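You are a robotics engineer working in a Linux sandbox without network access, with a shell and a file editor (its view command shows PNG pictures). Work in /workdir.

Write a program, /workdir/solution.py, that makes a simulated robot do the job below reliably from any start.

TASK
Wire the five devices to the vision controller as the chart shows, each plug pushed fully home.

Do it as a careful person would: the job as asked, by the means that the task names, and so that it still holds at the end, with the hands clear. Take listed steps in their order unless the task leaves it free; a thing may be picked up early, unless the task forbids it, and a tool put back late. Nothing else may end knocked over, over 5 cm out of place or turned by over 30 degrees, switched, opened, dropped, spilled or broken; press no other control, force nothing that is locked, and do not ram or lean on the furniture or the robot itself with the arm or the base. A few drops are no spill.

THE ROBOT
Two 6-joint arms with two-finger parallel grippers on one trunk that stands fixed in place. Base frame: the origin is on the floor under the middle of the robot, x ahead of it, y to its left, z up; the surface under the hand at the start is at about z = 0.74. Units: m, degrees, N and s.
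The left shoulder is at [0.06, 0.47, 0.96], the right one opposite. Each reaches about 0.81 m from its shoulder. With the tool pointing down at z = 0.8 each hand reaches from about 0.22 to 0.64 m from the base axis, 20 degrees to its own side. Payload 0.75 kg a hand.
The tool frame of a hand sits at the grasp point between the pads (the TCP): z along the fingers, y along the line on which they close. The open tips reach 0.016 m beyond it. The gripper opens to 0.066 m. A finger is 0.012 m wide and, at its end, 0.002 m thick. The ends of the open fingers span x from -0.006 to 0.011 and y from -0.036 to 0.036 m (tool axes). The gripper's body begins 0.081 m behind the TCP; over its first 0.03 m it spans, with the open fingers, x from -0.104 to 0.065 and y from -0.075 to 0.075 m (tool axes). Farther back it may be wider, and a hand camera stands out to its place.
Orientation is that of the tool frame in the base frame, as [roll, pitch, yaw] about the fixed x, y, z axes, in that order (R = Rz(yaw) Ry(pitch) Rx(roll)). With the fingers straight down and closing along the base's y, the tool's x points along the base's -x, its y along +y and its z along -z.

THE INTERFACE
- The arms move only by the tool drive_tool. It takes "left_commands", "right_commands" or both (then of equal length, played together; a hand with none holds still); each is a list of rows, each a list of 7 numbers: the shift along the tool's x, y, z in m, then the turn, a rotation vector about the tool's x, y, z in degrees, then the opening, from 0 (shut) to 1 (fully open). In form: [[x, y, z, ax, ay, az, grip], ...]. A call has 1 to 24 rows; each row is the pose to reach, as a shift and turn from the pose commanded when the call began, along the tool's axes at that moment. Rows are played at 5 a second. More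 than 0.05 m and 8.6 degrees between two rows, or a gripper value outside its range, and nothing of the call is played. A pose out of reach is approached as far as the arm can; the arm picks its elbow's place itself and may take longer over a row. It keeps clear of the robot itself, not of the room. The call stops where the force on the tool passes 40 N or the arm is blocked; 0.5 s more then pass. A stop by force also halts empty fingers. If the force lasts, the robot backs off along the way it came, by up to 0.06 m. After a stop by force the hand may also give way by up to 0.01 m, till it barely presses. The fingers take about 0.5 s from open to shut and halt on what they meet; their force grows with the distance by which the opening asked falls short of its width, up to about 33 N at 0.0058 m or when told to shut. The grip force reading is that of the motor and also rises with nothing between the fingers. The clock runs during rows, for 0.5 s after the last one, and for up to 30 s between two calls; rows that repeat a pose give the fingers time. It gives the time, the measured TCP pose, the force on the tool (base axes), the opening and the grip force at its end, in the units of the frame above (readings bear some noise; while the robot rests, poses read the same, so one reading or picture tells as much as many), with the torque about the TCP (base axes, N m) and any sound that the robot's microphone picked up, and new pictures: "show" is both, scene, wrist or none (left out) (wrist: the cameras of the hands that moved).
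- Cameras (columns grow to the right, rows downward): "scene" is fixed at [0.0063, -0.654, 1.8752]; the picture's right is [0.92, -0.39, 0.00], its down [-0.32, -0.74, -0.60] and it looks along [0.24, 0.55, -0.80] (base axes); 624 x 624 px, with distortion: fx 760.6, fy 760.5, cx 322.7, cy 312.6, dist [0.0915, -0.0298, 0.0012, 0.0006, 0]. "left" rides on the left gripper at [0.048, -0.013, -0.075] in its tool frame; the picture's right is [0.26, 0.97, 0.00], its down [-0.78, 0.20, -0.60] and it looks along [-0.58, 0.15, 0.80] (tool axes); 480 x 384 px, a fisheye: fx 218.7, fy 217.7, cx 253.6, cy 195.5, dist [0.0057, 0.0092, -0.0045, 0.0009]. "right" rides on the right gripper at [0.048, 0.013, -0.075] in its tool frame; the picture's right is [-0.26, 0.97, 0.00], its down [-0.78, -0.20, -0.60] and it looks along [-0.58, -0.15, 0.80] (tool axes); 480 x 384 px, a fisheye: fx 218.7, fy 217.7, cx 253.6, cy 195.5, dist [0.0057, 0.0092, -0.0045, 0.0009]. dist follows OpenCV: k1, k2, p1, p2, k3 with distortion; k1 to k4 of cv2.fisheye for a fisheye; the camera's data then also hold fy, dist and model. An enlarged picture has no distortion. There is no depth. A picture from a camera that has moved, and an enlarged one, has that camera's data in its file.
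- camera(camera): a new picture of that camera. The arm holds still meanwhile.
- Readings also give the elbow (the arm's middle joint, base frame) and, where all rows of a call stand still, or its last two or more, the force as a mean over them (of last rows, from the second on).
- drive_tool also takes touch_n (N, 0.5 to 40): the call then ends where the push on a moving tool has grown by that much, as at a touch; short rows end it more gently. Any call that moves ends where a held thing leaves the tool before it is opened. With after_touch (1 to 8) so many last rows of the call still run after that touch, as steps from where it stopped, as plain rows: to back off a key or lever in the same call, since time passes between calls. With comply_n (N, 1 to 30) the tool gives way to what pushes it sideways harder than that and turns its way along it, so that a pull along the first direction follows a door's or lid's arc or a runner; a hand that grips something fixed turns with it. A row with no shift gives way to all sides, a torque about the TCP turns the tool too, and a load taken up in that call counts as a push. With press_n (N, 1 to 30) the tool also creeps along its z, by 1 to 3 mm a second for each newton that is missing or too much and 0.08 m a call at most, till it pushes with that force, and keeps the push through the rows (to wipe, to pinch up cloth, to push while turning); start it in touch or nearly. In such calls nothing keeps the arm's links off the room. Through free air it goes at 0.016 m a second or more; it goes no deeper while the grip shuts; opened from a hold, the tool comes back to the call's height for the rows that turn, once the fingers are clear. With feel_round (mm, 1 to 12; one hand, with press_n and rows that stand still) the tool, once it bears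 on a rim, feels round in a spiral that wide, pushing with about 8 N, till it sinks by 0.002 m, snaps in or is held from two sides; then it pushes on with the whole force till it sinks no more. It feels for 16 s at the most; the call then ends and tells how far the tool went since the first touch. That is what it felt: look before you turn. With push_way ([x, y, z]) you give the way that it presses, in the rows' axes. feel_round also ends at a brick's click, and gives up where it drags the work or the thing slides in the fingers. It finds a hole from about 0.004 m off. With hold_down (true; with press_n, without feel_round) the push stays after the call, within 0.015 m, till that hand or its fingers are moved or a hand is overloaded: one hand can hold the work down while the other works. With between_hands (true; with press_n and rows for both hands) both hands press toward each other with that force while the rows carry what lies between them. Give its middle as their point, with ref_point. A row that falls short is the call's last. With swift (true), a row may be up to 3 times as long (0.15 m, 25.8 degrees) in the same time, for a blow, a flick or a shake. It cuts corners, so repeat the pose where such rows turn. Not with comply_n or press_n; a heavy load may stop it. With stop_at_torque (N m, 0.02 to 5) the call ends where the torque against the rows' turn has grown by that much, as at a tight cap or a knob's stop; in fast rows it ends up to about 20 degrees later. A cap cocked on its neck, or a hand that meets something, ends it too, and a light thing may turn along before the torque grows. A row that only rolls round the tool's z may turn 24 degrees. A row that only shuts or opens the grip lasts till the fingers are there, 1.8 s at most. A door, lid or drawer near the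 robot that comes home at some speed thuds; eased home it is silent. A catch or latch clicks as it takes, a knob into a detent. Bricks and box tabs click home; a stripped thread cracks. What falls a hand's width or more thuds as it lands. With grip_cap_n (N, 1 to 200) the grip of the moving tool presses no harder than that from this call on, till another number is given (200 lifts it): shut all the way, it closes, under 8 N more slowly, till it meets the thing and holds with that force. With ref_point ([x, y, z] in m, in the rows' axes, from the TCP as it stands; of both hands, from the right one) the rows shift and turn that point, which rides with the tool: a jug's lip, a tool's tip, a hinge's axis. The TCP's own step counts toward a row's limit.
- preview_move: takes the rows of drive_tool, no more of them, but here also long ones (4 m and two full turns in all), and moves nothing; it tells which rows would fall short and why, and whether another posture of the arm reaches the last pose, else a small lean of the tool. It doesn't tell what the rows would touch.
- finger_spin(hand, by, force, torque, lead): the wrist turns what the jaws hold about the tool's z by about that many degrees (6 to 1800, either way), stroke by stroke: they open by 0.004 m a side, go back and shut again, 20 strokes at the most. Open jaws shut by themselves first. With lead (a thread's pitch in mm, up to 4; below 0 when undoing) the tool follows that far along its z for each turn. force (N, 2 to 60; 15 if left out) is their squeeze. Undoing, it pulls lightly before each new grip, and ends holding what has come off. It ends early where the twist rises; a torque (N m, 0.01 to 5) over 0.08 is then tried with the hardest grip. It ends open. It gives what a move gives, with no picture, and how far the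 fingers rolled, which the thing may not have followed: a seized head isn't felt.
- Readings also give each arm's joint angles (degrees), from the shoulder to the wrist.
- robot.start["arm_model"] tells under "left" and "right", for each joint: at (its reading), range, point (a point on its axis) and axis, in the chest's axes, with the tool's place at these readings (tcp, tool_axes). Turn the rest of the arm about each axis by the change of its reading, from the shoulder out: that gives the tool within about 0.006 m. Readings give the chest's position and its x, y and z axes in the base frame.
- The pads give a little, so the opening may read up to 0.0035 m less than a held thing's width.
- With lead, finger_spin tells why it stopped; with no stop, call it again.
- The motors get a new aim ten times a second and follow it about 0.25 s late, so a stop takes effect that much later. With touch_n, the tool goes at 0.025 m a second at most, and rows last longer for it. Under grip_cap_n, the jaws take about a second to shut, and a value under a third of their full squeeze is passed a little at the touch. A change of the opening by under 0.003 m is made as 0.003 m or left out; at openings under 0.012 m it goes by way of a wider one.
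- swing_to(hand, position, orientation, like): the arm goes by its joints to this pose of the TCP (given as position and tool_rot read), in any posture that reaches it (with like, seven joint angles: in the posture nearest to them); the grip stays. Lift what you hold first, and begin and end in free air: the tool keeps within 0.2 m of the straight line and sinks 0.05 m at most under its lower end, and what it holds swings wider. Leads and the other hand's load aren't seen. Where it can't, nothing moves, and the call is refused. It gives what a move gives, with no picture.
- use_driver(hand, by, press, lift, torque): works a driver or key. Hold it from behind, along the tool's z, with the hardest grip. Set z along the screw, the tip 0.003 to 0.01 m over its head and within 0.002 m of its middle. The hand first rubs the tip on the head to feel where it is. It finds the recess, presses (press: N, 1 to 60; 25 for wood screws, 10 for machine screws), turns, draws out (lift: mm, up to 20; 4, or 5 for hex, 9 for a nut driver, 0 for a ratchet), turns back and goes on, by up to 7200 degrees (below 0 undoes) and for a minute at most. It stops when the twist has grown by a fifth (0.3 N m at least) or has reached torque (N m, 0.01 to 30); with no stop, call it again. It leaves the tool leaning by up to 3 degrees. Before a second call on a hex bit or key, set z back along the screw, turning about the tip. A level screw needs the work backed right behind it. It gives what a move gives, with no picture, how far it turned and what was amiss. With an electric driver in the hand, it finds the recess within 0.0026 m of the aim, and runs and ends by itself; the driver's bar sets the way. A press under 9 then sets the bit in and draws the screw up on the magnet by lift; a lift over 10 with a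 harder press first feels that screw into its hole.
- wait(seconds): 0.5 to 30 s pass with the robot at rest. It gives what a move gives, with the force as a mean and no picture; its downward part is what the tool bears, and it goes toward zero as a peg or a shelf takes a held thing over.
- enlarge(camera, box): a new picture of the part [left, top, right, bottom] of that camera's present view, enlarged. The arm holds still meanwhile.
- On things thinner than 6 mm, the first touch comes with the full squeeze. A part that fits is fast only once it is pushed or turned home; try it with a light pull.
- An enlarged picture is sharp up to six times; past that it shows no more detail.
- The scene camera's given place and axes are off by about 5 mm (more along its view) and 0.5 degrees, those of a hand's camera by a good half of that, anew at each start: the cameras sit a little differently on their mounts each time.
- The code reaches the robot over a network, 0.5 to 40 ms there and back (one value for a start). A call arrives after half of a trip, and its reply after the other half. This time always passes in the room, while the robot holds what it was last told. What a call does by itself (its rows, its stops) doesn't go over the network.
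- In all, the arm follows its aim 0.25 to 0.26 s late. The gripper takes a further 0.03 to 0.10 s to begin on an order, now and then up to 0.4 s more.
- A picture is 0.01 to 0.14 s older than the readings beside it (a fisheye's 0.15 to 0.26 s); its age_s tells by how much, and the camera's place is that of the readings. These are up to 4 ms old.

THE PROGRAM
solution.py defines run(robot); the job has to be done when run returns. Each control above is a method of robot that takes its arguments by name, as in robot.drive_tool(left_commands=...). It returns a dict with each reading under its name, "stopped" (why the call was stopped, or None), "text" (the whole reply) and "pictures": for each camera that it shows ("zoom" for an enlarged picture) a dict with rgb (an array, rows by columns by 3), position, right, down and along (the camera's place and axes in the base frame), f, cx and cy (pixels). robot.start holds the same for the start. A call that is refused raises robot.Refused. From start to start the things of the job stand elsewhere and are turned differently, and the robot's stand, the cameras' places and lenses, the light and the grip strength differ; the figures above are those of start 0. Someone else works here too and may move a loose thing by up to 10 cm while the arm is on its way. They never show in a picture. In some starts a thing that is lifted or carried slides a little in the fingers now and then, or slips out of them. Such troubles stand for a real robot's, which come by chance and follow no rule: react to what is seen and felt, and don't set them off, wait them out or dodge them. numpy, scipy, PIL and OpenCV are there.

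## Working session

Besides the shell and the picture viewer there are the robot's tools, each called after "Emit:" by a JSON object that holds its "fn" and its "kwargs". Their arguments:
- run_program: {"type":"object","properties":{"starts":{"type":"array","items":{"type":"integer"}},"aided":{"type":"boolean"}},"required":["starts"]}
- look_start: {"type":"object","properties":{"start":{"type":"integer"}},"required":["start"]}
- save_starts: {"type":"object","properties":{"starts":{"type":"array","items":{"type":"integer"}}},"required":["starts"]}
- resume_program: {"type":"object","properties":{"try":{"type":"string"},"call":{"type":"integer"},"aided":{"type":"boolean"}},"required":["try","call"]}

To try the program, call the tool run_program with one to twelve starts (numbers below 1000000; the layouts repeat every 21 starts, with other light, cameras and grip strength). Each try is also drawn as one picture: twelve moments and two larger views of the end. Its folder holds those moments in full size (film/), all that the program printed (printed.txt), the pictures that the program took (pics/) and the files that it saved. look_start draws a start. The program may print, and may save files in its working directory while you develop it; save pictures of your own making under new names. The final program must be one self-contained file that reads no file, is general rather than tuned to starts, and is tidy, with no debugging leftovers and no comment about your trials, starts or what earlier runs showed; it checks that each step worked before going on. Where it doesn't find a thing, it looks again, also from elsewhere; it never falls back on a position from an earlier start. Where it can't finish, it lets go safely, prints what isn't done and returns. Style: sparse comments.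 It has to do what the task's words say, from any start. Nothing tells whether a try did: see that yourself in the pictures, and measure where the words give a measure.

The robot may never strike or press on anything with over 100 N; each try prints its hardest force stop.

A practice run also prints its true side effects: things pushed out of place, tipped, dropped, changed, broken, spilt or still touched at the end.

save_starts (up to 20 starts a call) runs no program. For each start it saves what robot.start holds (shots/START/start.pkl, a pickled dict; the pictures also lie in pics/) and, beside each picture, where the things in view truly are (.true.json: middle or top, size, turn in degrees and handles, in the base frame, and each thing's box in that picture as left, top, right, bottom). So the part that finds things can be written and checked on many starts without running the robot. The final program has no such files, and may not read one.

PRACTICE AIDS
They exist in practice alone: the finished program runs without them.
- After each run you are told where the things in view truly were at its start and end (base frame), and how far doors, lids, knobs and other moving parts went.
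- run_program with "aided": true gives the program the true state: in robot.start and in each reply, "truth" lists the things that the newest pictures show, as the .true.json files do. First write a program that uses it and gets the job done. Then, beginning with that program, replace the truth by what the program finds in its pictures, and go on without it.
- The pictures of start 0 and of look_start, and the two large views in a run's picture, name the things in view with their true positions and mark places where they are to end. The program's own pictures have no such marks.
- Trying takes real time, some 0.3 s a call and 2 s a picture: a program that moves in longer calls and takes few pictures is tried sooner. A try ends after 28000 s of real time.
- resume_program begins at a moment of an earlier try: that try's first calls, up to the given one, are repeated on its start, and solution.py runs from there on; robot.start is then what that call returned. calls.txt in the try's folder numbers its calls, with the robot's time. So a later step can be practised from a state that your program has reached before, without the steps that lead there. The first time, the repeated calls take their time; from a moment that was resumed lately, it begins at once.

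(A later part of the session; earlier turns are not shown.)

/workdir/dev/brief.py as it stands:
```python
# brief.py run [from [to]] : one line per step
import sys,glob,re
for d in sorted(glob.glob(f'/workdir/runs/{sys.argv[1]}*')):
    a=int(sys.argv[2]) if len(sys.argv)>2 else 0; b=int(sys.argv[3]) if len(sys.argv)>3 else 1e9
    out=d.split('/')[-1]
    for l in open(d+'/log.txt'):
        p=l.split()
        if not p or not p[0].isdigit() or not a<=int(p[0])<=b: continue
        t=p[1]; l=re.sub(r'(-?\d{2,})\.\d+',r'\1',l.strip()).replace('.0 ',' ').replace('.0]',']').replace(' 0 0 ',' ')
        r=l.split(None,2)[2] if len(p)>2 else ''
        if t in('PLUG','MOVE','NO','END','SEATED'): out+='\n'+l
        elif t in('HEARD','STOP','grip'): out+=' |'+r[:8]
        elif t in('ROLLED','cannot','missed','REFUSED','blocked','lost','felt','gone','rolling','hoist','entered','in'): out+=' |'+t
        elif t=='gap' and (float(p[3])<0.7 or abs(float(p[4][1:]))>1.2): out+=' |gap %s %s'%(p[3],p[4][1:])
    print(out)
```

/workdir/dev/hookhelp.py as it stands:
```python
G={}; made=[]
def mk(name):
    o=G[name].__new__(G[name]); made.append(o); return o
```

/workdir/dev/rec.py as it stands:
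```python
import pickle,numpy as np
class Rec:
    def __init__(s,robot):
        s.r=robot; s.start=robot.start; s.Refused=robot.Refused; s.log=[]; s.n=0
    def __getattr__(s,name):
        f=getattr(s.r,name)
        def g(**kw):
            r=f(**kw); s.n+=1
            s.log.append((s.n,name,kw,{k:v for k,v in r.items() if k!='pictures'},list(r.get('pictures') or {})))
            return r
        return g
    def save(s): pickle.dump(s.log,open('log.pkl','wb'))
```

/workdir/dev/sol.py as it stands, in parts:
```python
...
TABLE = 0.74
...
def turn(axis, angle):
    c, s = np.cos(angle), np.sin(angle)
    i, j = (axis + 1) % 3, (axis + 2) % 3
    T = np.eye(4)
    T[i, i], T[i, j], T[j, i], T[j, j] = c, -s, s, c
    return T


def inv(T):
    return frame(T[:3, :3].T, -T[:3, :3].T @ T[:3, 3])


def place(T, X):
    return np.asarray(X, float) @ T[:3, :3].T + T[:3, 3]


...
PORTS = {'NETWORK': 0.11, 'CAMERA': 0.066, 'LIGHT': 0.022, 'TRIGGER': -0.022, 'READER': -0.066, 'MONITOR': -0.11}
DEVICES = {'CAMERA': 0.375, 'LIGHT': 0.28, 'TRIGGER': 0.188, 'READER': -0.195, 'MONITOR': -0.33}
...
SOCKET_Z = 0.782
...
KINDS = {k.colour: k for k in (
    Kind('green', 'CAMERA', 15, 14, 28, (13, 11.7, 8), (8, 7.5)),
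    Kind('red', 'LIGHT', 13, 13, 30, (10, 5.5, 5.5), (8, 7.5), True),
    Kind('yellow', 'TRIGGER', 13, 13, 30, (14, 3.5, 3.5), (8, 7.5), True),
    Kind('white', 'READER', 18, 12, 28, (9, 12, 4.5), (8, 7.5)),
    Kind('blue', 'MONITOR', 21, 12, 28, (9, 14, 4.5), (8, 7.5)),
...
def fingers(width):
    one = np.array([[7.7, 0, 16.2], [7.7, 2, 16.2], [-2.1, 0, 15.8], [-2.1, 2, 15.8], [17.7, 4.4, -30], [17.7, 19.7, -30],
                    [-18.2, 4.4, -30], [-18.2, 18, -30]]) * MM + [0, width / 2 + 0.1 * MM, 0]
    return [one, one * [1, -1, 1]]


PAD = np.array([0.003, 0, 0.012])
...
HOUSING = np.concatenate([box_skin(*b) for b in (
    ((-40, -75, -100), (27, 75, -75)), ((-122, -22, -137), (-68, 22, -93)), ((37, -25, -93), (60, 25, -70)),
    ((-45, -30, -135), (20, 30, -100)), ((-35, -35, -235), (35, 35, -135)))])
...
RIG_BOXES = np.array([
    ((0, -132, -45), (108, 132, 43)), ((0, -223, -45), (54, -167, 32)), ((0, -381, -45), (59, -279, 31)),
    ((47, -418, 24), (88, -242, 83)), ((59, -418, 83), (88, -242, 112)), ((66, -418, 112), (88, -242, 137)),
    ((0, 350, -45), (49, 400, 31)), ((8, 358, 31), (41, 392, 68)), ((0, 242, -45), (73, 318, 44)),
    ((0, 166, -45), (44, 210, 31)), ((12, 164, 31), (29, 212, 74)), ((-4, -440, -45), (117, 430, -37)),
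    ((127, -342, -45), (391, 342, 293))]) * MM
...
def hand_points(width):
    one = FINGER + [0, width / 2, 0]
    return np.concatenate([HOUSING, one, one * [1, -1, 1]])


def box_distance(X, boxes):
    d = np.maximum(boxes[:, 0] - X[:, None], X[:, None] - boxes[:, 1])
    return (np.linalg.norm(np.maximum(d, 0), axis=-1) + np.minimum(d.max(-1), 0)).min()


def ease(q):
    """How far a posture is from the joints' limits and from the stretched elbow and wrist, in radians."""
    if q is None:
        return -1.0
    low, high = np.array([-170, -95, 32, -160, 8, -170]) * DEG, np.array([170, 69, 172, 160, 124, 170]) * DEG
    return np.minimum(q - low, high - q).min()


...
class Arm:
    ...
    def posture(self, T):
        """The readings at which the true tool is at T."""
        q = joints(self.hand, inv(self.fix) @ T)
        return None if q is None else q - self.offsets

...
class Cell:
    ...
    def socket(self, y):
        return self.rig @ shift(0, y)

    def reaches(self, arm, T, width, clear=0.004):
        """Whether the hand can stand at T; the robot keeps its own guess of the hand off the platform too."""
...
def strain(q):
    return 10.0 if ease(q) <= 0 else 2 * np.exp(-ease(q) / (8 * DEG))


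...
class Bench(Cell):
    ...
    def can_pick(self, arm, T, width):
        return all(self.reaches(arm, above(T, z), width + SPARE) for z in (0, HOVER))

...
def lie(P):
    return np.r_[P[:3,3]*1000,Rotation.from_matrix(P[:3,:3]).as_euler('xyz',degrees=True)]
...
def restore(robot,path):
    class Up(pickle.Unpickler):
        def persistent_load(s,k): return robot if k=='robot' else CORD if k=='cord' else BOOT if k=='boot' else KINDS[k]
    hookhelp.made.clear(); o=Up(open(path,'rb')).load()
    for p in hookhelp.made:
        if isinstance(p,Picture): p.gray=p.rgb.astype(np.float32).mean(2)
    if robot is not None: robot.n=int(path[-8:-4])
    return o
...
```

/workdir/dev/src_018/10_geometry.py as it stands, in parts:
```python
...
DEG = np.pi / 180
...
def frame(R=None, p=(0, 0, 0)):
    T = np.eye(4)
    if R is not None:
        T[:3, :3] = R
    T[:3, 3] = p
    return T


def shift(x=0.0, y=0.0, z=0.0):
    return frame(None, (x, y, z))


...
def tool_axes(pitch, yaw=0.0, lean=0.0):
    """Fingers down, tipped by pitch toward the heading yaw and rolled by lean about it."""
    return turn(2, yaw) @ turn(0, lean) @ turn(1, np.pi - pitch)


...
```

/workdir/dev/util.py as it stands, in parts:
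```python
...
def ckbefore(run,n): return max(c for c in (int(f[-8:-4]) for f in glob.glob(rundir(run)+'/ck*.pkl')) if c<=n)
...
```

View /workdir/view/a.png

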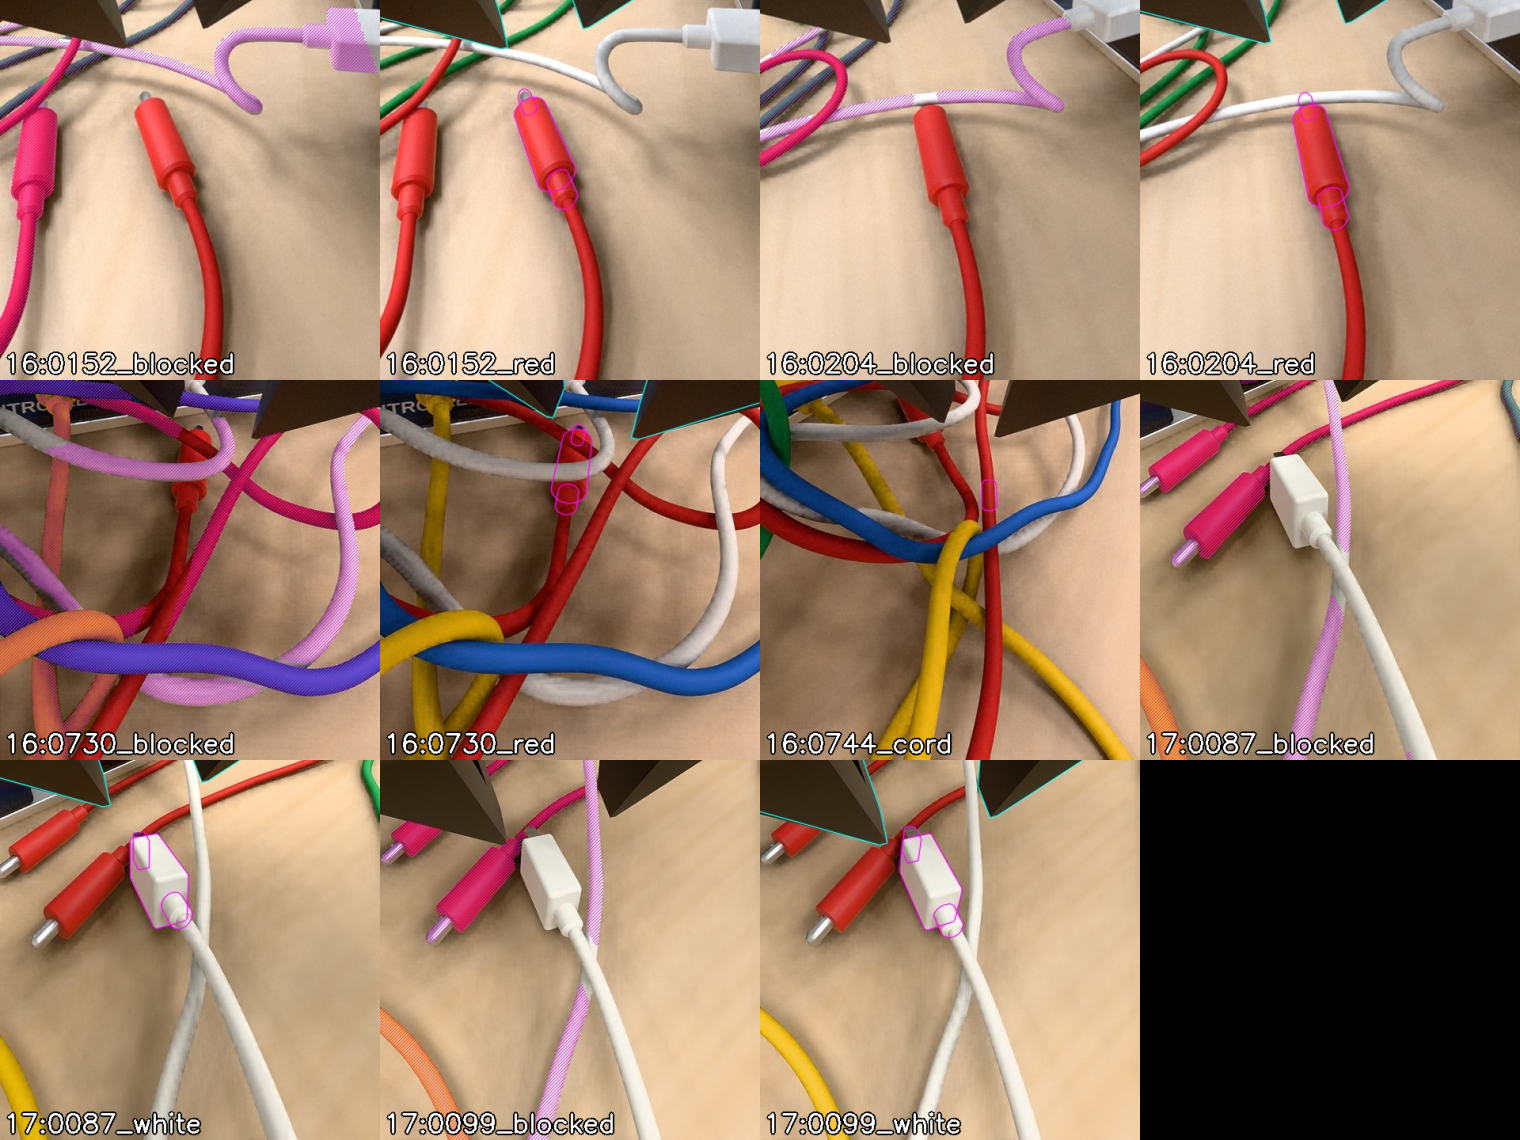

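View /workdir/view/b.png

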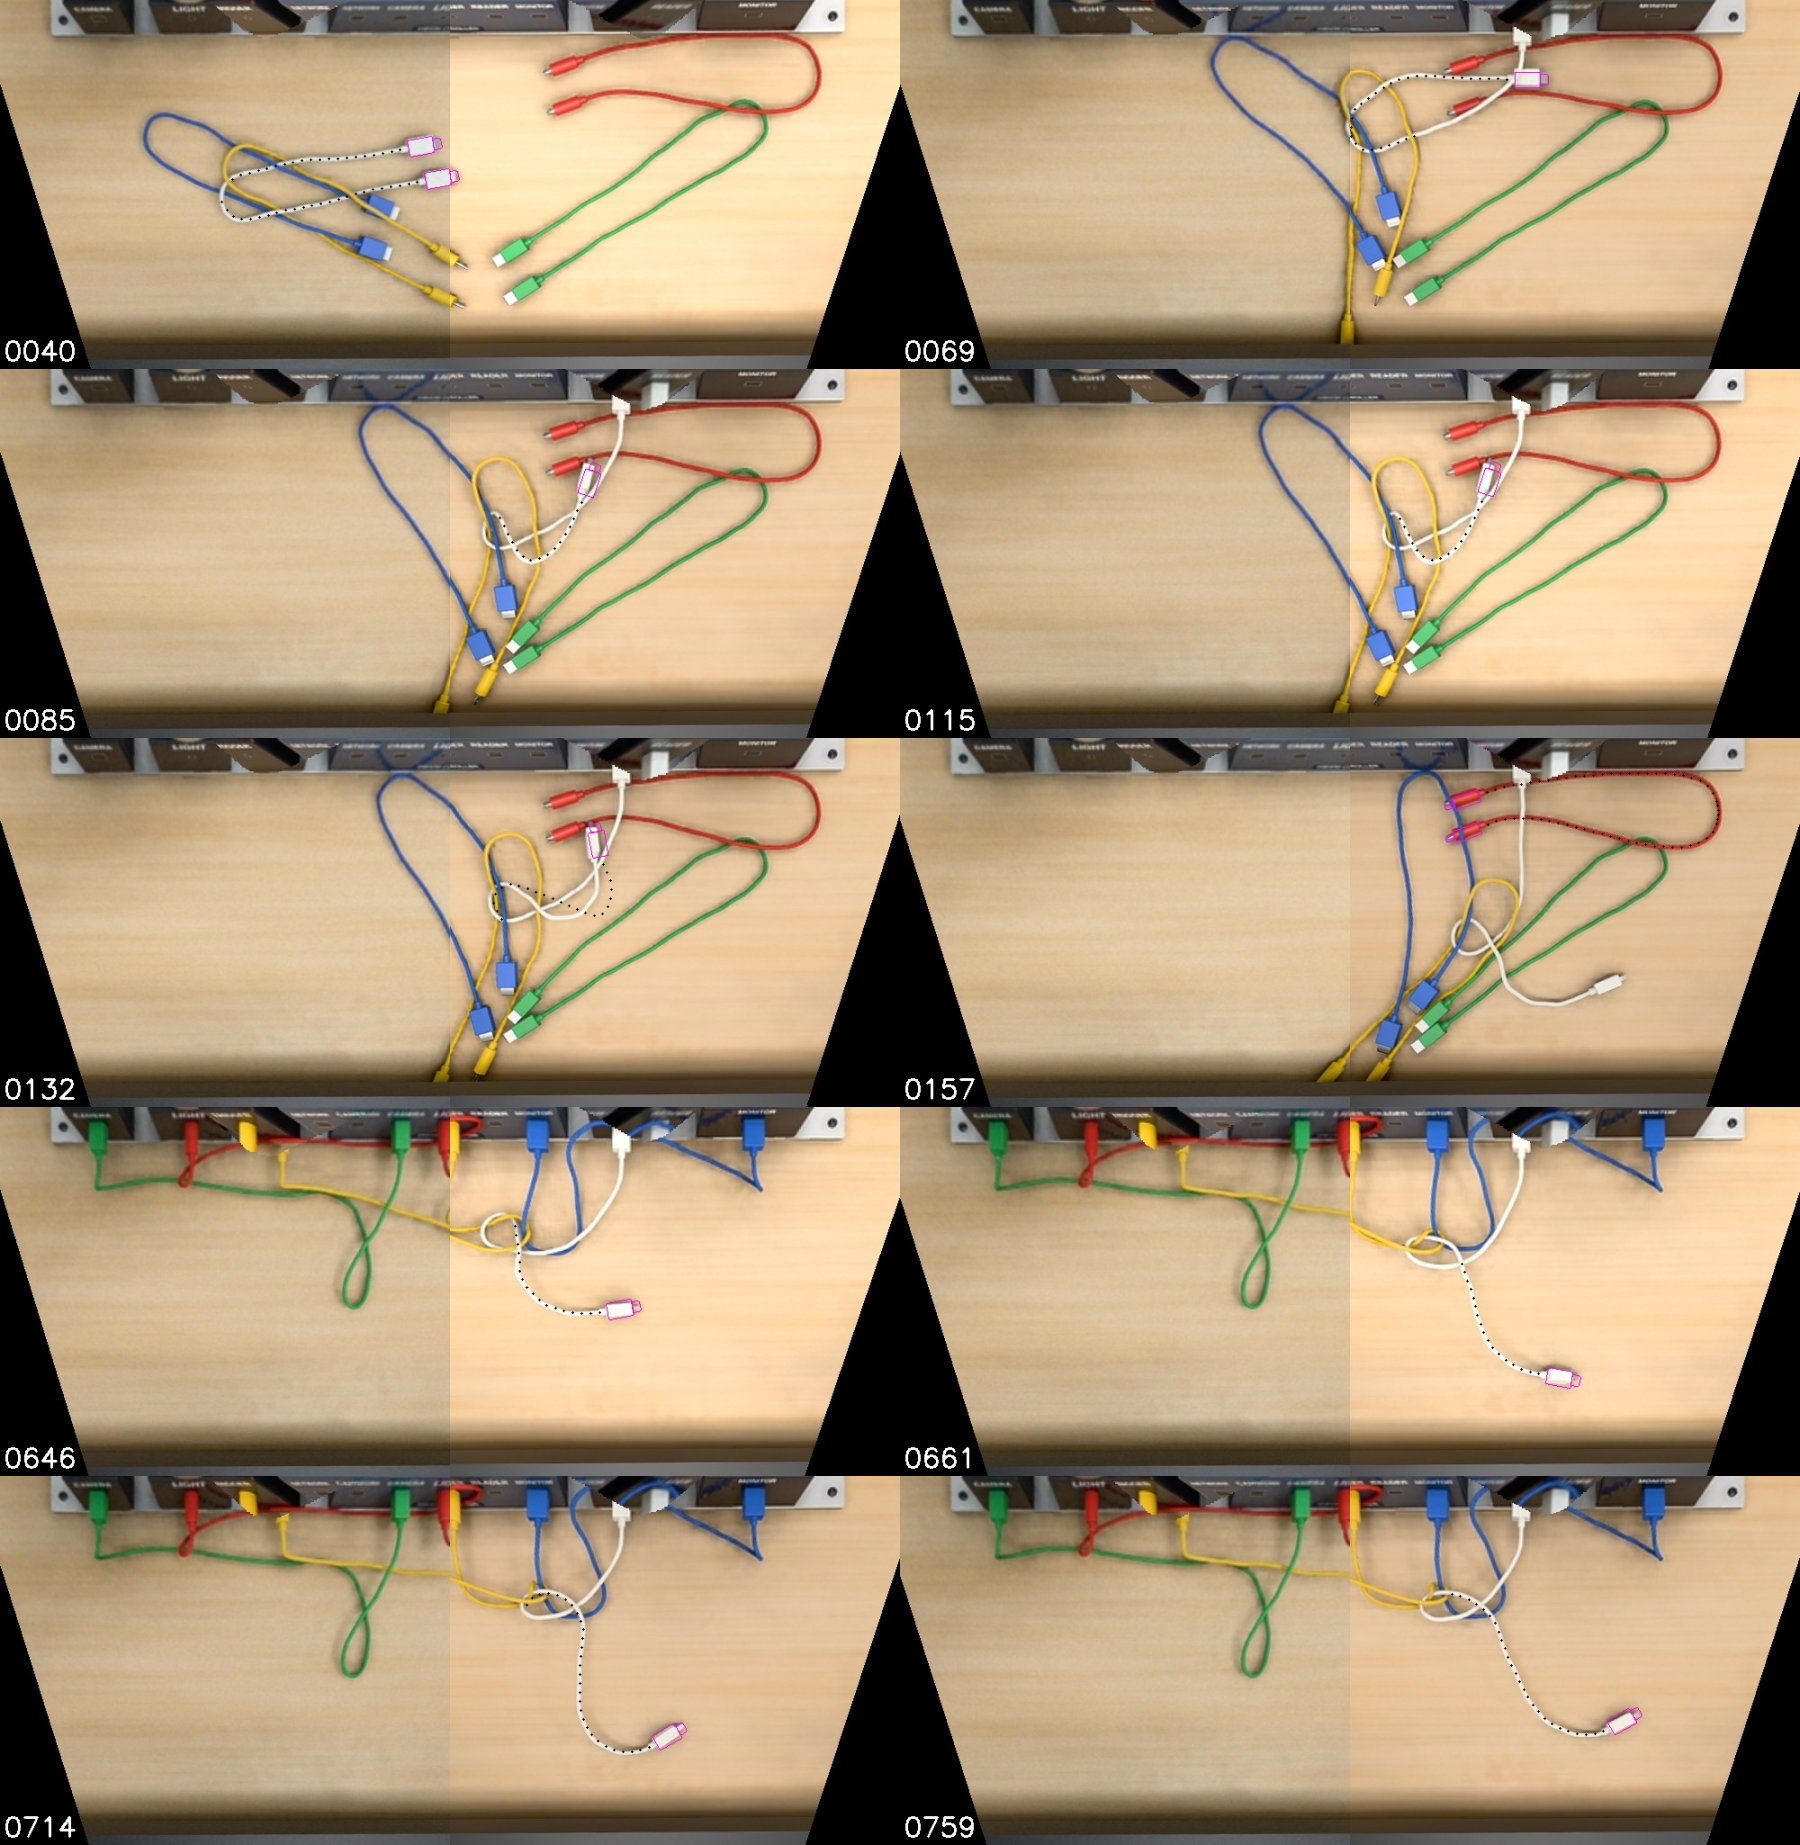

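```bash
cd /workdir && for s in 8 15 2; do python3 dev/brief.py 021_start$s | cut -c1-150; done; cat src/30_plugs.py | head -75
```

```text
021_start8
40 MOVE white left -0.195 [462 30 -60] (0.016, 0) [20 0] to [375 -90 -87] |17 |left sto
56 MOVE white left -0.195 [471 20 -60] (0.016, 0) [20 0] to [360 -90 -75] |17
71 PLUG white right -0.195 [357 -91 -80] (0.016, 0) [25 0 -0] |17 |snap
102 PLUG white right -0.066 [514 62 10] (0.016, 0) [35 10 -0] |17 |missed |snap |felt
146 PLUG red right 0.022 [406 -144 80] (0.016, 0) [30 0 15] |blocked
152 PLUG red right 0.022 [405 -145 80] (0.016, 0.004) [30 0 15] |11 |snap
184 MOVE red right 0.28 [379 -74 40] (0.023, 0.004) [10 0] to [375 75 46] |2.6
197 MOVE red right 0.28 [377 -71 40] (0.04, 0.0) [10 0] to [360 90 49] |6.4
212 PLUG red left 0.28 [358 92 50] (0.016, 0) [25 0 0] |11 |snap
242 MOVE blue left -0.33 [348 27 -40] (0.016, 0.004) [10 0] to [300 -60 -63] |20
261 PLUG blue right -0.33 [297 -62 -80] (0.016, 0) [20 0 -0] |20 |snap
300 MOVE blue left -0.11 [448 171 40] (0.016, 0.004) [10 0] to [285 -75 -149] |23
315 MOVE blue left -0.11 [381 102 60] tow 0.065 [10 0] to [285 15 43] |2.9
331 PLUG blue right -0.11 [285 183 90] (0.016, 0) [35 0 -0] |11 |ROLLED |rolling
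346 MOVE blue left -0.11 [273 111 70] (0.016, 0) [10 10] to [300 60 59] |11 |ROLLED
361 MOVE blue left -0.11 [270 106 70] (0.021, 0) [10 10] to [300 45 58] |11 |ROLLED
376 MOVE blue left -0.11 [252 100 80] (0.016, 0) [-10 10] to [300 30 62] |11 |ROLLED
391 MOVE blue left -0.11 [255 67 70] (0.016, 0) [-10 10] to [300 30 53] |11 |ROLLED
406 MOVE blue left -0.11 [255 70 70] (0.011, 0) [0 10] to [300 15 53] |11 |ROLLED
421 MOVE blue right -0.11 [272 104 70] (0.038, 0.0) [10 20] to [405 -240 -63] |6.1 |right st
441 MOVE yellow right 0.188 [378 -18 70] tow 0.035 [10 0] to [420 -210 -76] |6.1
464 MOVE yellow right -0.022 [390 -191 160] (0.04, 0.0) [10 0] to [360 -225 158] |6.1
488 MOVE yellow right -0.022 [403 -93 162] tow 0.045 [10 0] to [315 -270 76] |3.2 |thud
507 PLUG yellow right -0.022 [310 -167 100] (0.016, 0.004) [30 0 -0] |11 |snap
539 MOVE yellow right 0.188 [339 -249 170] (0.016, 0) [20 0] to [330 105 37] |11
557 PLUG yellow left 0.188 [343 69 40] (0.021, 0) [25 0 0] |11 |snap
587 MOVE green right 0.375 [219 -76 110] (0.016, 0) [10 20] to [330 90 62] |16 |ROLLED |rolling
602 PLUG green left 0.066 [324 82 60] (0.016, 0) [30 0 0] |13 |snap
634 PLUG green left 0.375 [339 -69 10] (0.016, 0.004) [20 0 0] |13 |entered
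674 PLUG blue right -0.11 [452 130 30] (0.016, 0) [40 10 -0] |11 |ROLLED
693 MOVE blue right -0.11 [314 44 60] tow 0.095 [10 0] to [330 -120 68] |2.9
711 PLUG blue right -0.11 [409 -19 30] (0.021, 0) [25 0 -0] |20 |missed |snap |gap 0.918 -2.5 |snap
806 SEATED 10 {'green': 0, 'red': 0, 'yellow': 0, 'white': 0, 'blue': 0}
808 END real 2.75e+03 cpu 239
021_start15
40 PLUG white left -0.066 [472 76 -70] (0.016, 0) [40 10 0] |17 |snap
69 MOVE white right -0.195 [507 -37 0] (0.038, 0.0) [20 0] to [420 -195 -54] |5.9
84 PLUG white right -0.195 [414 -196 -60] (0.016, 0) [25 0 -0] |16 |snap |felt
115 MOVE red right 0.28 [417 -54 50] (0.016, 0) [20 0] to [300 75 87] |11
130 PLUG red left 0.28 [299 75 90] (0.016, 0) [20 0 0] |11 |snap
156 PLUG red left 0.022 [502 -66 0] (0.021, 0) [40 -10 0] |cannot
162 PLUG red left 0.022 [502 -66 0] (0.016, 0.004) [40 -10 0] |cannot
168 MOVE red right 0.022 [502 -66 0] (0.011, 0) [30 0] to [420 105 48] |11
183 PLUG red left 0.022 [433 85 10] (0.016, 0) [30 0 0] |11 |snap
209 MOVE blue left -0.11 [333 99 -110] (0.009, 0.004) [10 0] to [270 -120 -86] |19
225 PLUG blue right -0.11 [262 -120 -100] (0.016, 0) [30 0 -0] |19 |snap
257 MOVE blue left -0.33 [269 105 -120] (0.016, 0) [30 0] to [390 -90 -62] |19
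273 PLUG blue right -0.33 [383 -91 -70] (0.016, 0) [20 0 -0] |19 |snap
303 PLUG yellow left 0.188 [452 14 -80] (0.016, 0) [25 10 0] |11 |snap
333 PLUG yellow left -0.022 [297 -53 -110] (0.016, 0.004) [30 0 0] |11 |left sto
350 PLUG yellow left -0.022 [497 -2.4 -50] (0.016, 0) [30 10 0] |11 |pop |missed |felt |entered |gap 0.988 -4.9 |snap |gap 0.165 -2.5 |gap 0.179 -2.7 
446 PLUG white right -0.066 [500 -23 20] (0.016, 0) [30 -10 -0] |17 |felt |snap
477 MOVE green right 0.066 [359 -32 70] (0.016, 0.004) [10 0] to [300 60 68] |13 |pop |gap 0.161 -2.7 |gap 0.205 -2.4 |gap 0.223 -2.3 |gap 0.29 -3.0
516 MOVE white right -0.066 [383 -4.8 24] tow 0.065 [10 0] to [420 -210 78] |2.8
532 PLUG white right -0.066 [488 -105 -20] (0.016, 0) [30 10 -0] |16 |missed |snap |felt
572 MOVE green right 0.066 [368 -34 60] (0.016, 0) [20 0] to [300 60 81] |13
587 PLUG green left 0.066 [296 60 90] (0.016, 0) [25 0 0] |13 |snap
617 MOVE green left 0.375 [256 1 70] (0.016, 0) [10 10] to [285 75 63] |14
632 MOVE green left 0.375 [277 76 80] (0.016, 0) [20 0] to [315 225 74] |13
647 PLUG green left 0.375 [311 208 90] (0.016, 0) [20 0 0] |13 |entered |gap 0.936 -1.3 |snap
730 SEATED 10 {'green': 0, 'red': 0, 'yellow': 0, 'white': 0, 'blue': 0}
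732 END real 2.35e+03 cpu 181
021_start2
40 PLUG white left -0.066 [437 98 -90] (0.016, 0) [30 0 0] |16 |snap
68 PLUG white right -0.195 [378 -3.1 -80] (0.016, 0) [15 10 -0] |17 |felt |missed |snap |felt
112 MOVE red right 0.022 [458 -36 80] (0.011, 0) [20 -10] to [300 120 85] |blocked
118 MOVE red right 0.022 [459 -36 80] (0.016, 0.004) [10 -10] to [300 120 85] |11
133 PLUG red left 0.022 [234 90 130] (0.016, 0) [20 20 0] |11 |snap
162 PLUG red left 0.28 [343 -42 -120] (0.016, 0) [20 0 0] |blocked
168 PLUG red left 0.28 [343 -42 -120] (0.016, 0.004) [20 0 0] |11 |pop, pop |entered |gap 0.843 -3.4 |gap 0.832 -3.3 |gap 0.84 -3.3 |gap 0.827 -3.2 |g
290 MOVE white left -0.195 [483 181 -90] (0.038, 0.0) [10 10] to [360 -90 -82] |6.1
307 PLUG white right -0.195 [347 -84 -100] (0.016, 0) [25 0 -0] |16 |missed |snap
348 MOVE white left -0.066 [458 214 9.8] cord 0.035 [10 0] to [361 241 73] |2.5
365 PLUG white left -0.066 [411 297 50] (0.016, 0) [30 0 0] |16 |felt |snap |in |gap 0.858 -3.1 |snap
412 PLUG blue left -0.11 [316 21 -120] (0.016, 0) [30 0 0] |19 |snap |felt
444 MOVE blue left -0.33 [294 141 -110] (0.016, 0) [30 0] to [345 -150 -76] |19
460 PLUG blue right -0.33 [341 -149 -80] (0.016, 0) [25 0 -0] |19 |felt |missed |snap
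504 MOVE yellow left -0.022 [175 136 180] (0.04, 0.0) [20 0] to [315 300 93] |5.8
521 PLUG yellow left -0.022 [348 155 -60] (0.016, 0) [35 0 0] |11 |snap
549 MOVE yellow right 0.188 [175 41 160] (0.04, 0.0) [30 0] to [300 195 73] |5.8
565 PLUG yellow left 0.188 [290 208 90] (0.016, 0) [20 0 0] |11 |snap
591 MOVE green right 0.375 [241 -6.4 110] (0.016, 0) [30 10] to [300 105 69] |14
606 PLUG green left 0.375 [299 101 70] (0.016, 0) [20 0 0] |14 |snap
640 PLUG green left 0.066 [397 -39 -70] (0.016, 0) [25 0 0] |14 |felt |missed |snap |gap 0.84 -1.3
734 SEATED 10 {'green': 0, 'red': 3, 'yellow': 0, 'white': 0, 'blue': 0}
736 END real 2.74e+03 cpu 164


# ---------------------------------------------------------------- plugs in pictures
# Plug frame: origin at the middle of the body's front, x along the nose, y across its width.

class Kind:
    def __init__(self, colour, device, width, height, length, nose, boot, round_body=False):
        self.colour, self.device, self.round = colour, device, round_body
        self.width, self.height, self.length = width * MM, height * MM, length * MM
        self.nose, self.boot = np.array(nose) * MM, np.array(boot) * MM
        self.tip, self.reach = self.nose[0], abs(DEVICES[device] - PORTS[device]) + 0.37
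        self.middle = np.array([-self.length / 2, 0, 0])
        self.build()

    def build(self):
        L, r = self.length, self.width / 2
        if self.round:
            self.body = rings((0, r - 0.6 * MM), (-0.6 * MM, r), (-L + 0.9 * MM, r), (-L, r - 0.9 * MM))
            n, s = self.nose[0], self.nose[1] / 2
            self.pin = rings((0, s), (n - 2 * MM, s), (n, s - 1.0 * MM))
        else:
            self.body = rounded_box(np.array([L, self.width, self.height]) / 2, 1.3 * MM) + self.middle
            n, half = self.nose[0], self.nose[1:] / 2
            self.pin = np.array([[x, a * (half[0] - c), b * (half[1] - c)] for x, c in ((0, 0), (n - 2 * MM, 0), (n, 1.2 * MM))
                                 for a in (-1, 1) for b in (-1, 1)])
        end, r = -L - self.boot[0], self.boot[1] / 2
        self.sleeve = rings((-L, r), (end + 1.2 * MM, r), (end, r - 1.2 * MM))
        self.stub = rings((end, 2.3 * MM), (end - 12 * MM, 2.3 * MM))


def rings(*sections):
    a = np.arange(32) * np.pi / 16
    return np.concatenate([np.c_[np.full(32, x), r * np.cos(a), r * np.sin(a)] for x, r in sections])


def rounded_box(half, radius):
    signs = np.array([[a, b, c] for a in (-1, 1) for b in (-1, 1) for c in (-1, 1)])
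    ways = unit(np.array([[a, b, c] for a in range(3) for b in range(3) for c in range(3) if max(a, b, c) == 2], float))
    return (signs[:, None] * (half - radius + radius * ways)).reshape(-1, 3)


KINDS = {k.colour: k for k in (
    Kind('green', 'CAMERA', 15, 14, 28, (13, 11.7, 8), (8, 7.5)),
    Kind('red', 'LIGHT', 13, 13, 30, (10, 5.5, 5.5), (8, 7.5), True),
    Kind('yellow', 'TRIGGER', 13, 13, 30, (14, 3.5, 3.5), (8, 7.5), True),
    Kind('white', 'READER', 18, 12, 28, (9, 12, 4.5), (8, 7.5)),
    Kind('blue', 'MONITOR', 21, 12, 28, (9, 14, 4.5), (8, 7.5)),
)}


class BOOT:
    """The sleeve behind a plug's body, which stands clear of the table."""
    width, height, round = 7.5 * MM, 12 * MM, True


class CORD:
    """A short piece of a lead's cord."""
    width = height = 4.6 * MM
    round = True
    body = rings((-0.004, width / 2), (0.004, width / 2))[::4]


def ramp(x, low, high):
    return np.clip((x - low) / (high - low), 0, 1)


def likeness(rgb, colour, wood):
    """How much each pixel looks like that colour, 0 to 1; wood is the table's colour in the same camera."""
    r, g, b = np.moveaxis(rgb.astype(np.float32), -1, 0)
    top = np.maximum(r, np.maximum(g, b))
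    scale = top + 0.5 * wood[1]
    if colour == 'dark':
        return ramp(top / wood[0], 0.5, 0.3)
    if colour == 'white':
        warmth = (wood[0] - wood[2]) / (wood[0] + 0.5 * wood[1])
```

```bash
cd /workdir && sed -n 1,152p src/10_geometry.py | grep -n -A12 "def tool_axes\|def level\|def heading\|^TABLE\|^SOCKET_Z" | head -70; grep -n "DEVICES\b.*=\|PORTS\b.*=" src/*.py | head -3
cat > dev/t30.py <<'EOF'
from util import *
job=restore(None,'/workdir/runs/021_start17/ck%04d.pkl'%ckbefore('021_start17',646))
print(lie(job.rig))
for a in job.arms.values(): a.offsets[:]=0; a.fix=np.eye(4)
job.seated={y:KINDS['green'] for y in PORTS.values()}
for rx,ry in ((0.52,-0.04),(0.54,0.03),(0.55,0.11)):
  job.rig=shift(rx,ry,SOCKET_Z); print('rig',rx,ry)
  for c in ('green','white','blue'):
    k=KINDS[c]
    for y in (PORTS[k.device],DEVICES[k.device]):
        job.seated={v:k for v in PORTS.values() if v!=y}
        for arm in job.arms.values():
            row=[]
            for roll in (-60,-55,-50,-45,-40,-30,30,40,45,50,55,60):
                best=(99,0)
                for pitch in range(15,56,5):
                    G=shift(-k.length-0.006)@tool_axes(pitch*DEG,0,roll*DEG)@frame(None,-PAD)
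                    poses=[job.socket(y)@shift(x,0,z)@G for x,z in ((0.003,0),(-0.05,0.02))]
                    if all(job.reaches(arm,T,0.0165) for T in poses):
                        best=min(best,(sum(strain(arm.posture(T)) for T in poses)+abs(pitch-25)/30,pitch))
                row.append('   -   ' if best[0]==99 else '%4.1f/%2d'%best)
            if any('/' in r for r in row): print('%5s %6.3f %5s'%(c,y,arm.hand),*row)
EOF
cd dev && python3 t30.py
```

```text
9:TABLE = 0.74
10-
11-
12-# ---------------------------------------------------------------- geometry
13-
14-def frame(R=None, p=(0, 0, 0)):
15-    T = np.eye(4)
16-    if R is not None:
17-        T[:3, :3] = R
18-    T[:3, 3] = p
19-    return T
20-
21-
--
58:def heading(T):
59-    return np.arctan2(T[1, 0], T[0, 0])
60-
61-
62-def spread(length, angle):
63-    """Information on a pose that is known to within these lengths and angles."""
64-    return np.diag(1 / np.r_[np.broadcast_to(length, 3), np.broadcast_to(angle, 3)] ** 2)
65-
66-
67-def adjoint(T):
68-    R = T[:3, :3]
69-    return np.block([[R, np.cross(T[:3, 3], R.T).T], [np.zeros((3, 3)), R]])
70-
--
72:def level(P):
73-    return frame(None, P[:3, 3]) @ turn(2, heading(P))
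74-
75-
76:def tool_axes(pitch, yaw=0.0, lean=0.0):
77-    """Fingers down, tipped by pitch toward the heading yaw and rolled by lean about it."""
78-    return turn(2, yaw) @ turn(0, lean) @ turn(1, np.pi - pitch)
79-
80-
81-# ---------------------------------------------------------------- kinematics
82-
83-UPPER, BEND, FORE, REACH = np.hypot(0.3, 0.05955), np.arctan2(0.05955, 0.3), 0.3, 0.19975
84-
85-
86-def shoulder(hand):
87-    return np.array([0.06, 0.47 * SIDE[hand], 0.96])
88-
src/21_face.py:12:PORTS = {'NETWORK': 0.11, 'CAMERA': 0.066, 'LIGHT': 0.022, 'TRIGGER': -0.022, 'READER': -0.066, 'MONITOR': -0.11}
src/21_face.py:13:DEVICES = {'CAMERA': 0.375, 'LIGHT': 0.28, 'TRIGGER': 0.188, 'READER': -0.195, 'MONITOR': -0.33}
[520.72   2.16 782.     0.     0.     0.32]
rig 0.52 -0.04
green  0.066  left    -       -       -     1.8/55  3.7/55  0.9/15  3.1/55    -       -       -       -       -   
green  0.066 right    -       -       -       -       -       -     0.8/20    -     4.4/55    -       -       -   
green  0.375  left  0.1/25  0.0/25  0.0/25  0.1/25  0.1/25  0.5/15  0.0/25  0.1/25  0.1/25  0.1/25  0.2/25    -   
white -0.066  left    -       -       -     4.2/55  3.0/55  1.7/30    -       -       -       -       -       -   
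white -0.066 right    -       -       -     1.9/55  1.7/55  0.9/30  1.1/15  1.6/55  2.0/55    -       -       -   
white -0.195 right    -       -     0.6/35  0.3/25  0.2/25  0.1/25  1.2/20  0.4/25  0.2/25  0.1/25  0.1/25  0.1/25
 blue -0.110 right    -       -       -     1.4/55  1.3/55  0.4/25  1.1/15  0.8/15  0.5/25  0.2/25  0.1/25  0.2/25
 blue -0.330 right  0.2/25  0.1/25  0.1/25  0.1/25  0.0/25  0.0/25  0.4/25  0.1/25  0.0/25  0.0/25  0.0/25  0.1/25
rig 0.54 0.03
green  0.066  left    -       -       -     2.0/55  1.6/55  0.9/15  1.3/40  2.0/55  2.3/55    -       -       -   
green  0.066 right    -       -       -       -       -       -     1.9/30  3.0/55    -       -       -       -   
green  0.375  left  0.1/25  0.1/25  0.0/25  0.0/25  0.1/25  0.2/25  0.1/25  0.0/25  0.1/25  0.1/25  0.1/25    -   
white -0.066  left    -       -       -       -       -     0.7/25    -       -       -       -       -       -   
white -0.066 right    -       -       -       -       -     3.1/55  0.7/15  3.4/55  1.6/55    -       -       -   
white -0.195 right    -       -     1.3/40  1.1/35  0.8/30  0.4/25  1.6/20  0.8/20  0.4/25  0.2/25  0.1/25  0.1/25
 blue -0.110  left    -       -       -       -     2.9/55  1.3/25    -       -       -       -       -       -   
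 blue -0.110 right    -       -       -     2.8/55  2.4/55  1.6/45  0.9/15  1.0/15  0.8/15  0.6/25  0.3/25  0.3/25
 blue -0.330 right  0.4/25  0.3/25  0.2/25  0.2/25  0.1/25  0.1/25  0.7/20  0.2/25  0.1/25  0.1/25  0.1/25  0.1/25
rig 0.55 0.11
green  0.066  left    -       -       -       -       -     0.8/15  0.4/25  1.3/55  1.4/55    -       -       -   
green  0.375  left  0.1/25  0.1/25  0.1/25  0.1/25  0.0/25  0.1/25  0.1/25  0.0/25  0.0/25  0.1/25  0.1/25    -   
white -0.066  left    -       -       -     1.5/55  3.0/55  0.7/15  3.0/55    -       -       -       -       -   
white -0.066 right    -       -       -       -       -       -     0.8/25    -       -       -       -       -   
white -0.195  left    -       -       -     1.9/15  1.7/20  1.7/30    -       -       -       -       -       -   
white -0.195 right    -       -       -     2.9/55  2.4/55  1.7/45  1.4/20  1.4/20  1.2/25  0.5/25  0.2/25  0.2/25
 blue -0.110  left    -       -       -     2.9/55    -     0.8/20    -       -       -       -       -       -   
 blue -0.110 right    -       -       -       -       -       -     0.8/20  1.0/15  1.0/15  1.7/25  0.8/25  0.5/25
 blue -0.330 right  1.8/25  1.0/35  0.8/30  0.5/25  0.4/25  0.2/25  1.1/20  0.5/25  0.2/25  0.1/25  0.1/25  0.1/25
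```

```bash
cd /workdir/dev && cat > t30.py <<'EOF'
from util import *
import sol
job=restore(None,'/workdir/runs/021_start17/ck%04d.pkl'%ckbefore('021_start17',646))
for a in job.arms.values(): a.offsets[:]=0; a.fix=np.eye(4)
def room(T,width):
    plugs=[b for y,k in job.seated.items() for b in (((-k.length,y-k.width/2,-k.height/2),(0,y+k.width/2,k.height/2)),)]
    return box_distance(place(inv(job.rig) @ T, hand_points(width)), np.array([*RIG_BOXES, *plugs]))
job.room=room
for rx,ry in ((0.52,-0.04),(0.54,0.03),(0.55,0.11)):
  job.rig=shift(rx,ry,SOCKET_Z); print('rig',rx,ry)
  for c in ('green','white','blue'):
    k=KINDS[c]
    for y in (PORTS[k.device],):
        job.seated={PORTS[o.device]:o for o in KINDS.values() if o is not k}
        for arm in job.arms.values():
            row=[]
            for roll in (-60,-55,-50,-45,-40,-30,30,40,45,50,55,60):
                best=(99,0); why=''
                for pitch in range(15,56,5):
                    G=shift(-k.length-0.006)@tool_axes(pitch*DEG,0,roll*DEG)@frame(None,-PAD)
                    poses=[job.socket(y)@shift(x,0,z)@G for x,z in ((0.003,0),(-0.05,0.02))]
                    if all(job.reaches(arm,T,0.012,0.002) for T in poses):
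                        best=min(best,(sum(strain(arm.posture(T)) for T in poses)+abs(pitch-25)/30,pitch))
                    if pitch==30: why='%s%4.0f'%('J' if min(ease(arm.posture(T)) for T in poses)<=0 else ' ',room(poses[0],0.012)*1000)
                row.append(' %s '%why if best[0]==99 else '%4.1f/%2d'%best)
            if any('/' in r for r in row): print('%5s %6.3f %5s'%(c,y,arm.hand),*row)
EOF
python3 t30.py
```

```text
rig 0.52 -0.04
green  0.066  left  J  -4   J  -4   2.7/45  1.3/45  1.3/15  0.9/15  3.1/55  J   6   J   4   J   2   J   2   J   2 
green  0.066 right  J  -4   J  -4   J   4   J  13   J  22   J  25   0.8/20  1.2/15  1.4/15  1.1/45  J   2   J   2 
white -0.066  left  J   2   3.0/35  2.7/20  1.8/15  1.6/20  1.7/30  J  11   J   6   J   3   J   3   J   3   J   3 
white -0.066 right  J   2   J   2   2.4/45  1.8/50  1.5/45  0.9/30  1.1/15  1.0/15  0.8/25  1.6/30  1.5/30      3 
 blue -0.110  left  J   3   J   3   3.3/35  J   3   J   6   J  12   J  25   J  25   J  25   J  22   J  22   J  22 
 blue -0.110 right  J   3   2.0/35  1.4/40  1.1/35  0.8/30  0.4/25  1.1/15  0.8/15  0.5/25  0.2/25  0.1/25  0.2/25
rig 0.54 0.03
green  0.066  left     -4      -4   1.1/30  0.9/20  0.9/15  0.9/15  1.3/40  2.0/50  2.3/55  J   2   J   2   J   2 
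green  0.066 right  J  -4   J  -4   J   4   J  13   J  22   J  25   1.9/30  1.7/25  2.0/15  J   2   J   2   J   2 
white -0.066  left  J   2   J   2   1.3/45  1.2/15  1.1/15  0.7/25  J  11   J   6   J   3   J   3   J   3   J   3 
white -0.066 right  J   2   J   2   J   2   J   4   J   6   3.1/55  0.7/15  1.1/15  1.3/50  2.7/30  2.2/30      3 
 blue -0.110  left  J   3   J   3   3.1/40  1.6/15  1.5/20  1.3/25  J  25   J  25   J  25   J  22   J  22   J  22 
 blue -0.110 right  J   3   J   3   J   3   2.8/55  2.4/55  1.6/45  0.9/15  1.0/15  0.8/15  0.6/25  0.3/25  0.3/25
rig 0.55 0.11
green  0.066  left     -4      -4   0.4/30  0.4/25  0.6/15  0.8/15  0.4/25  0.8/30  1.0/35  1.3/40  1.8/35  J   2 
white -0.066  left      2   1.5/30  0.8/20  0.9/15  1.0/15  0.7/15  3.0/55  J   6   J   3   J   3   J   3   J   3 
white -0.066 right  J   2   J   2   J   2   J   4   J   6   J  12   0.8/25  1.2/15  J   3   1.5/45  J   3   J   3 
 blue -0.110  left      3   2.6/30  1.9/45  1.0/15  1.0/15  0.8/20  J  25   J  25   J  25   J  22   J  22   J  22 
 blue -0.110 right  J   3   J   3   J   3   J   3   J   6   J  12   0.8/20  1.0/15  1.0/15  1.7/25  0.8/25  0.5/25
```

```bash
cd /workdir/dev && cat > t31.py <<'EOF'
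from util import *
job=restore(None,'/workdir/runs/021_start17/ck%04d.pkl'%ckbefore('021_start17',646))
for a in job.arms.values(): a.offsets[:]=0; a.fix=np.eye(4)
job.seated={}
arm=job.arms['right']
for zc in (0.009,0.0075):
 for lean in (-45,-40):
  print('right arm, lean',lean,'z',zc,' columns: heading -180..150 step 30')
  for x in (0.27,0.33,0.39,0.45):
    out=''
    for y in (0.06,-0.06,-0.18,-0.3):
        for hd in range(-180,180,30):
            best=9
            for pitch in (10,20,30,40):
                T=shift(x,y,TABLE+zc)@turn(2,hd*DEG)@shift(-0.034)@tool_axes(pitch*DEG,0,lean*DEG)@frame(None,-PAD)
                if job.can_pick(arm,T,0.0045): best=min(best,strain(arm.posture(T)))
            out+='.' if best==9 else '#' if best<0.7 else '+'
        out+='  '
    print(x,out)
for pitch in (0,10,20,30,40):
    print(pitch,[ (round((place(tool_axes(pitch*DEG,0,l*DEG)@frame(None,-PAD),HOUSING)[:,2].min())*1000,1), round((place(tool_axes(pitch*DEG,0,l*DEG)@frame(None,-PAD),np.concatenate(fingers(0.0135)))[:,2].min())*1000,1)) for l in (35,40,45,50)])
EOF
python3 t31.py; grep -n -i "housing\|gripper's body" /workdir/dev/notes* 2>/dev/null | head
```

```text
right arm, lean -45 z 0.009  columns: heading -180..150 step 30
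0.27 +...........  ###.........  ######......  ######......  
0.33 ...........+  ##.........#  ###+.##....#  #######....#  
0.39 ........+#+.  +......###.#  #.....####.#  #....####.##  
0.45 .........#..  .......+##.+  .......###+#  ......###.##  
right arm, lean -40 z 0.009  columns: heading -180..150 step 30
0.27 ............  ###.........  ######......  ######......  
0.33 ..........++  +#+.......+#  #######...##  #######...##  
0.39 +.......##+#  .......####+  #....#######  #...#####.##  
0.45 ........+#+.  .......###+.  ......######  .....####+#.  
right arm, lean -45 z 0.0075  columns: heading -180..150 step 30
0.27 +...........  ###.........  ######......  ######......  
0.33 ...........+  ##.........#  ###+.##....#  #######....#  
0.39 ........+#+.  +......###.#  #.....####.#  #....####.##  
0.45 .........#..  .......+##.+  .......###+#  ......###.#.  
right arm, lean -40 z 0.0075  columns: heading -180..150 step 30
0.27 ............  ###.........  ######......  ######......  
0.33 ..........++  +#+.......+#  #######...##  #######...##  
0.39 +.......##+#  .......####+  #....#######  #...#####.##  
0.45 ........+#+.  .......###+.  ......######  .....####+#.  
0 [(np.float64(28.2), np.float64(-8.5)), (np.float64(18.4), np.float64(-8.9)), (np.float64(8.5), np.float64(-9.2)), (np.float64(-1.5), np.float64(-9.5))]
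10 [(np.float64(23.8), np.float64(-9.1)), (np.float64(14.2), np.float64(-9.5)), (np.float64(4.6), np.float64(-9.8)), (np.float64(-5.1), np.float64(-10.0))]
20 [(np.float64(17.2), np.float64(-9.6)), (np.float64(8.1), np.float64(-9.9)), (np.float64(-1.0), np.float64(-10.2)), (np.float64(-10.2), np.float64(-10.3))]
30 [(np.float64(8.9), np.float64(-10.0)), (np.float64(0.3), np.float64(-10.3)), (np.float64(-8.2), np.float64(-10.5)), (np.float64(-16.7), np.float64(-10.6))]
40 [(np.float64(-1.1), np.float64(-10.2)), (np.float64(-9.0), np.float64(-10.5)), (np.float64(-16.8), np.float64(-10.7)), (np.float64(-24.5), np.float64(-10.8))]
```

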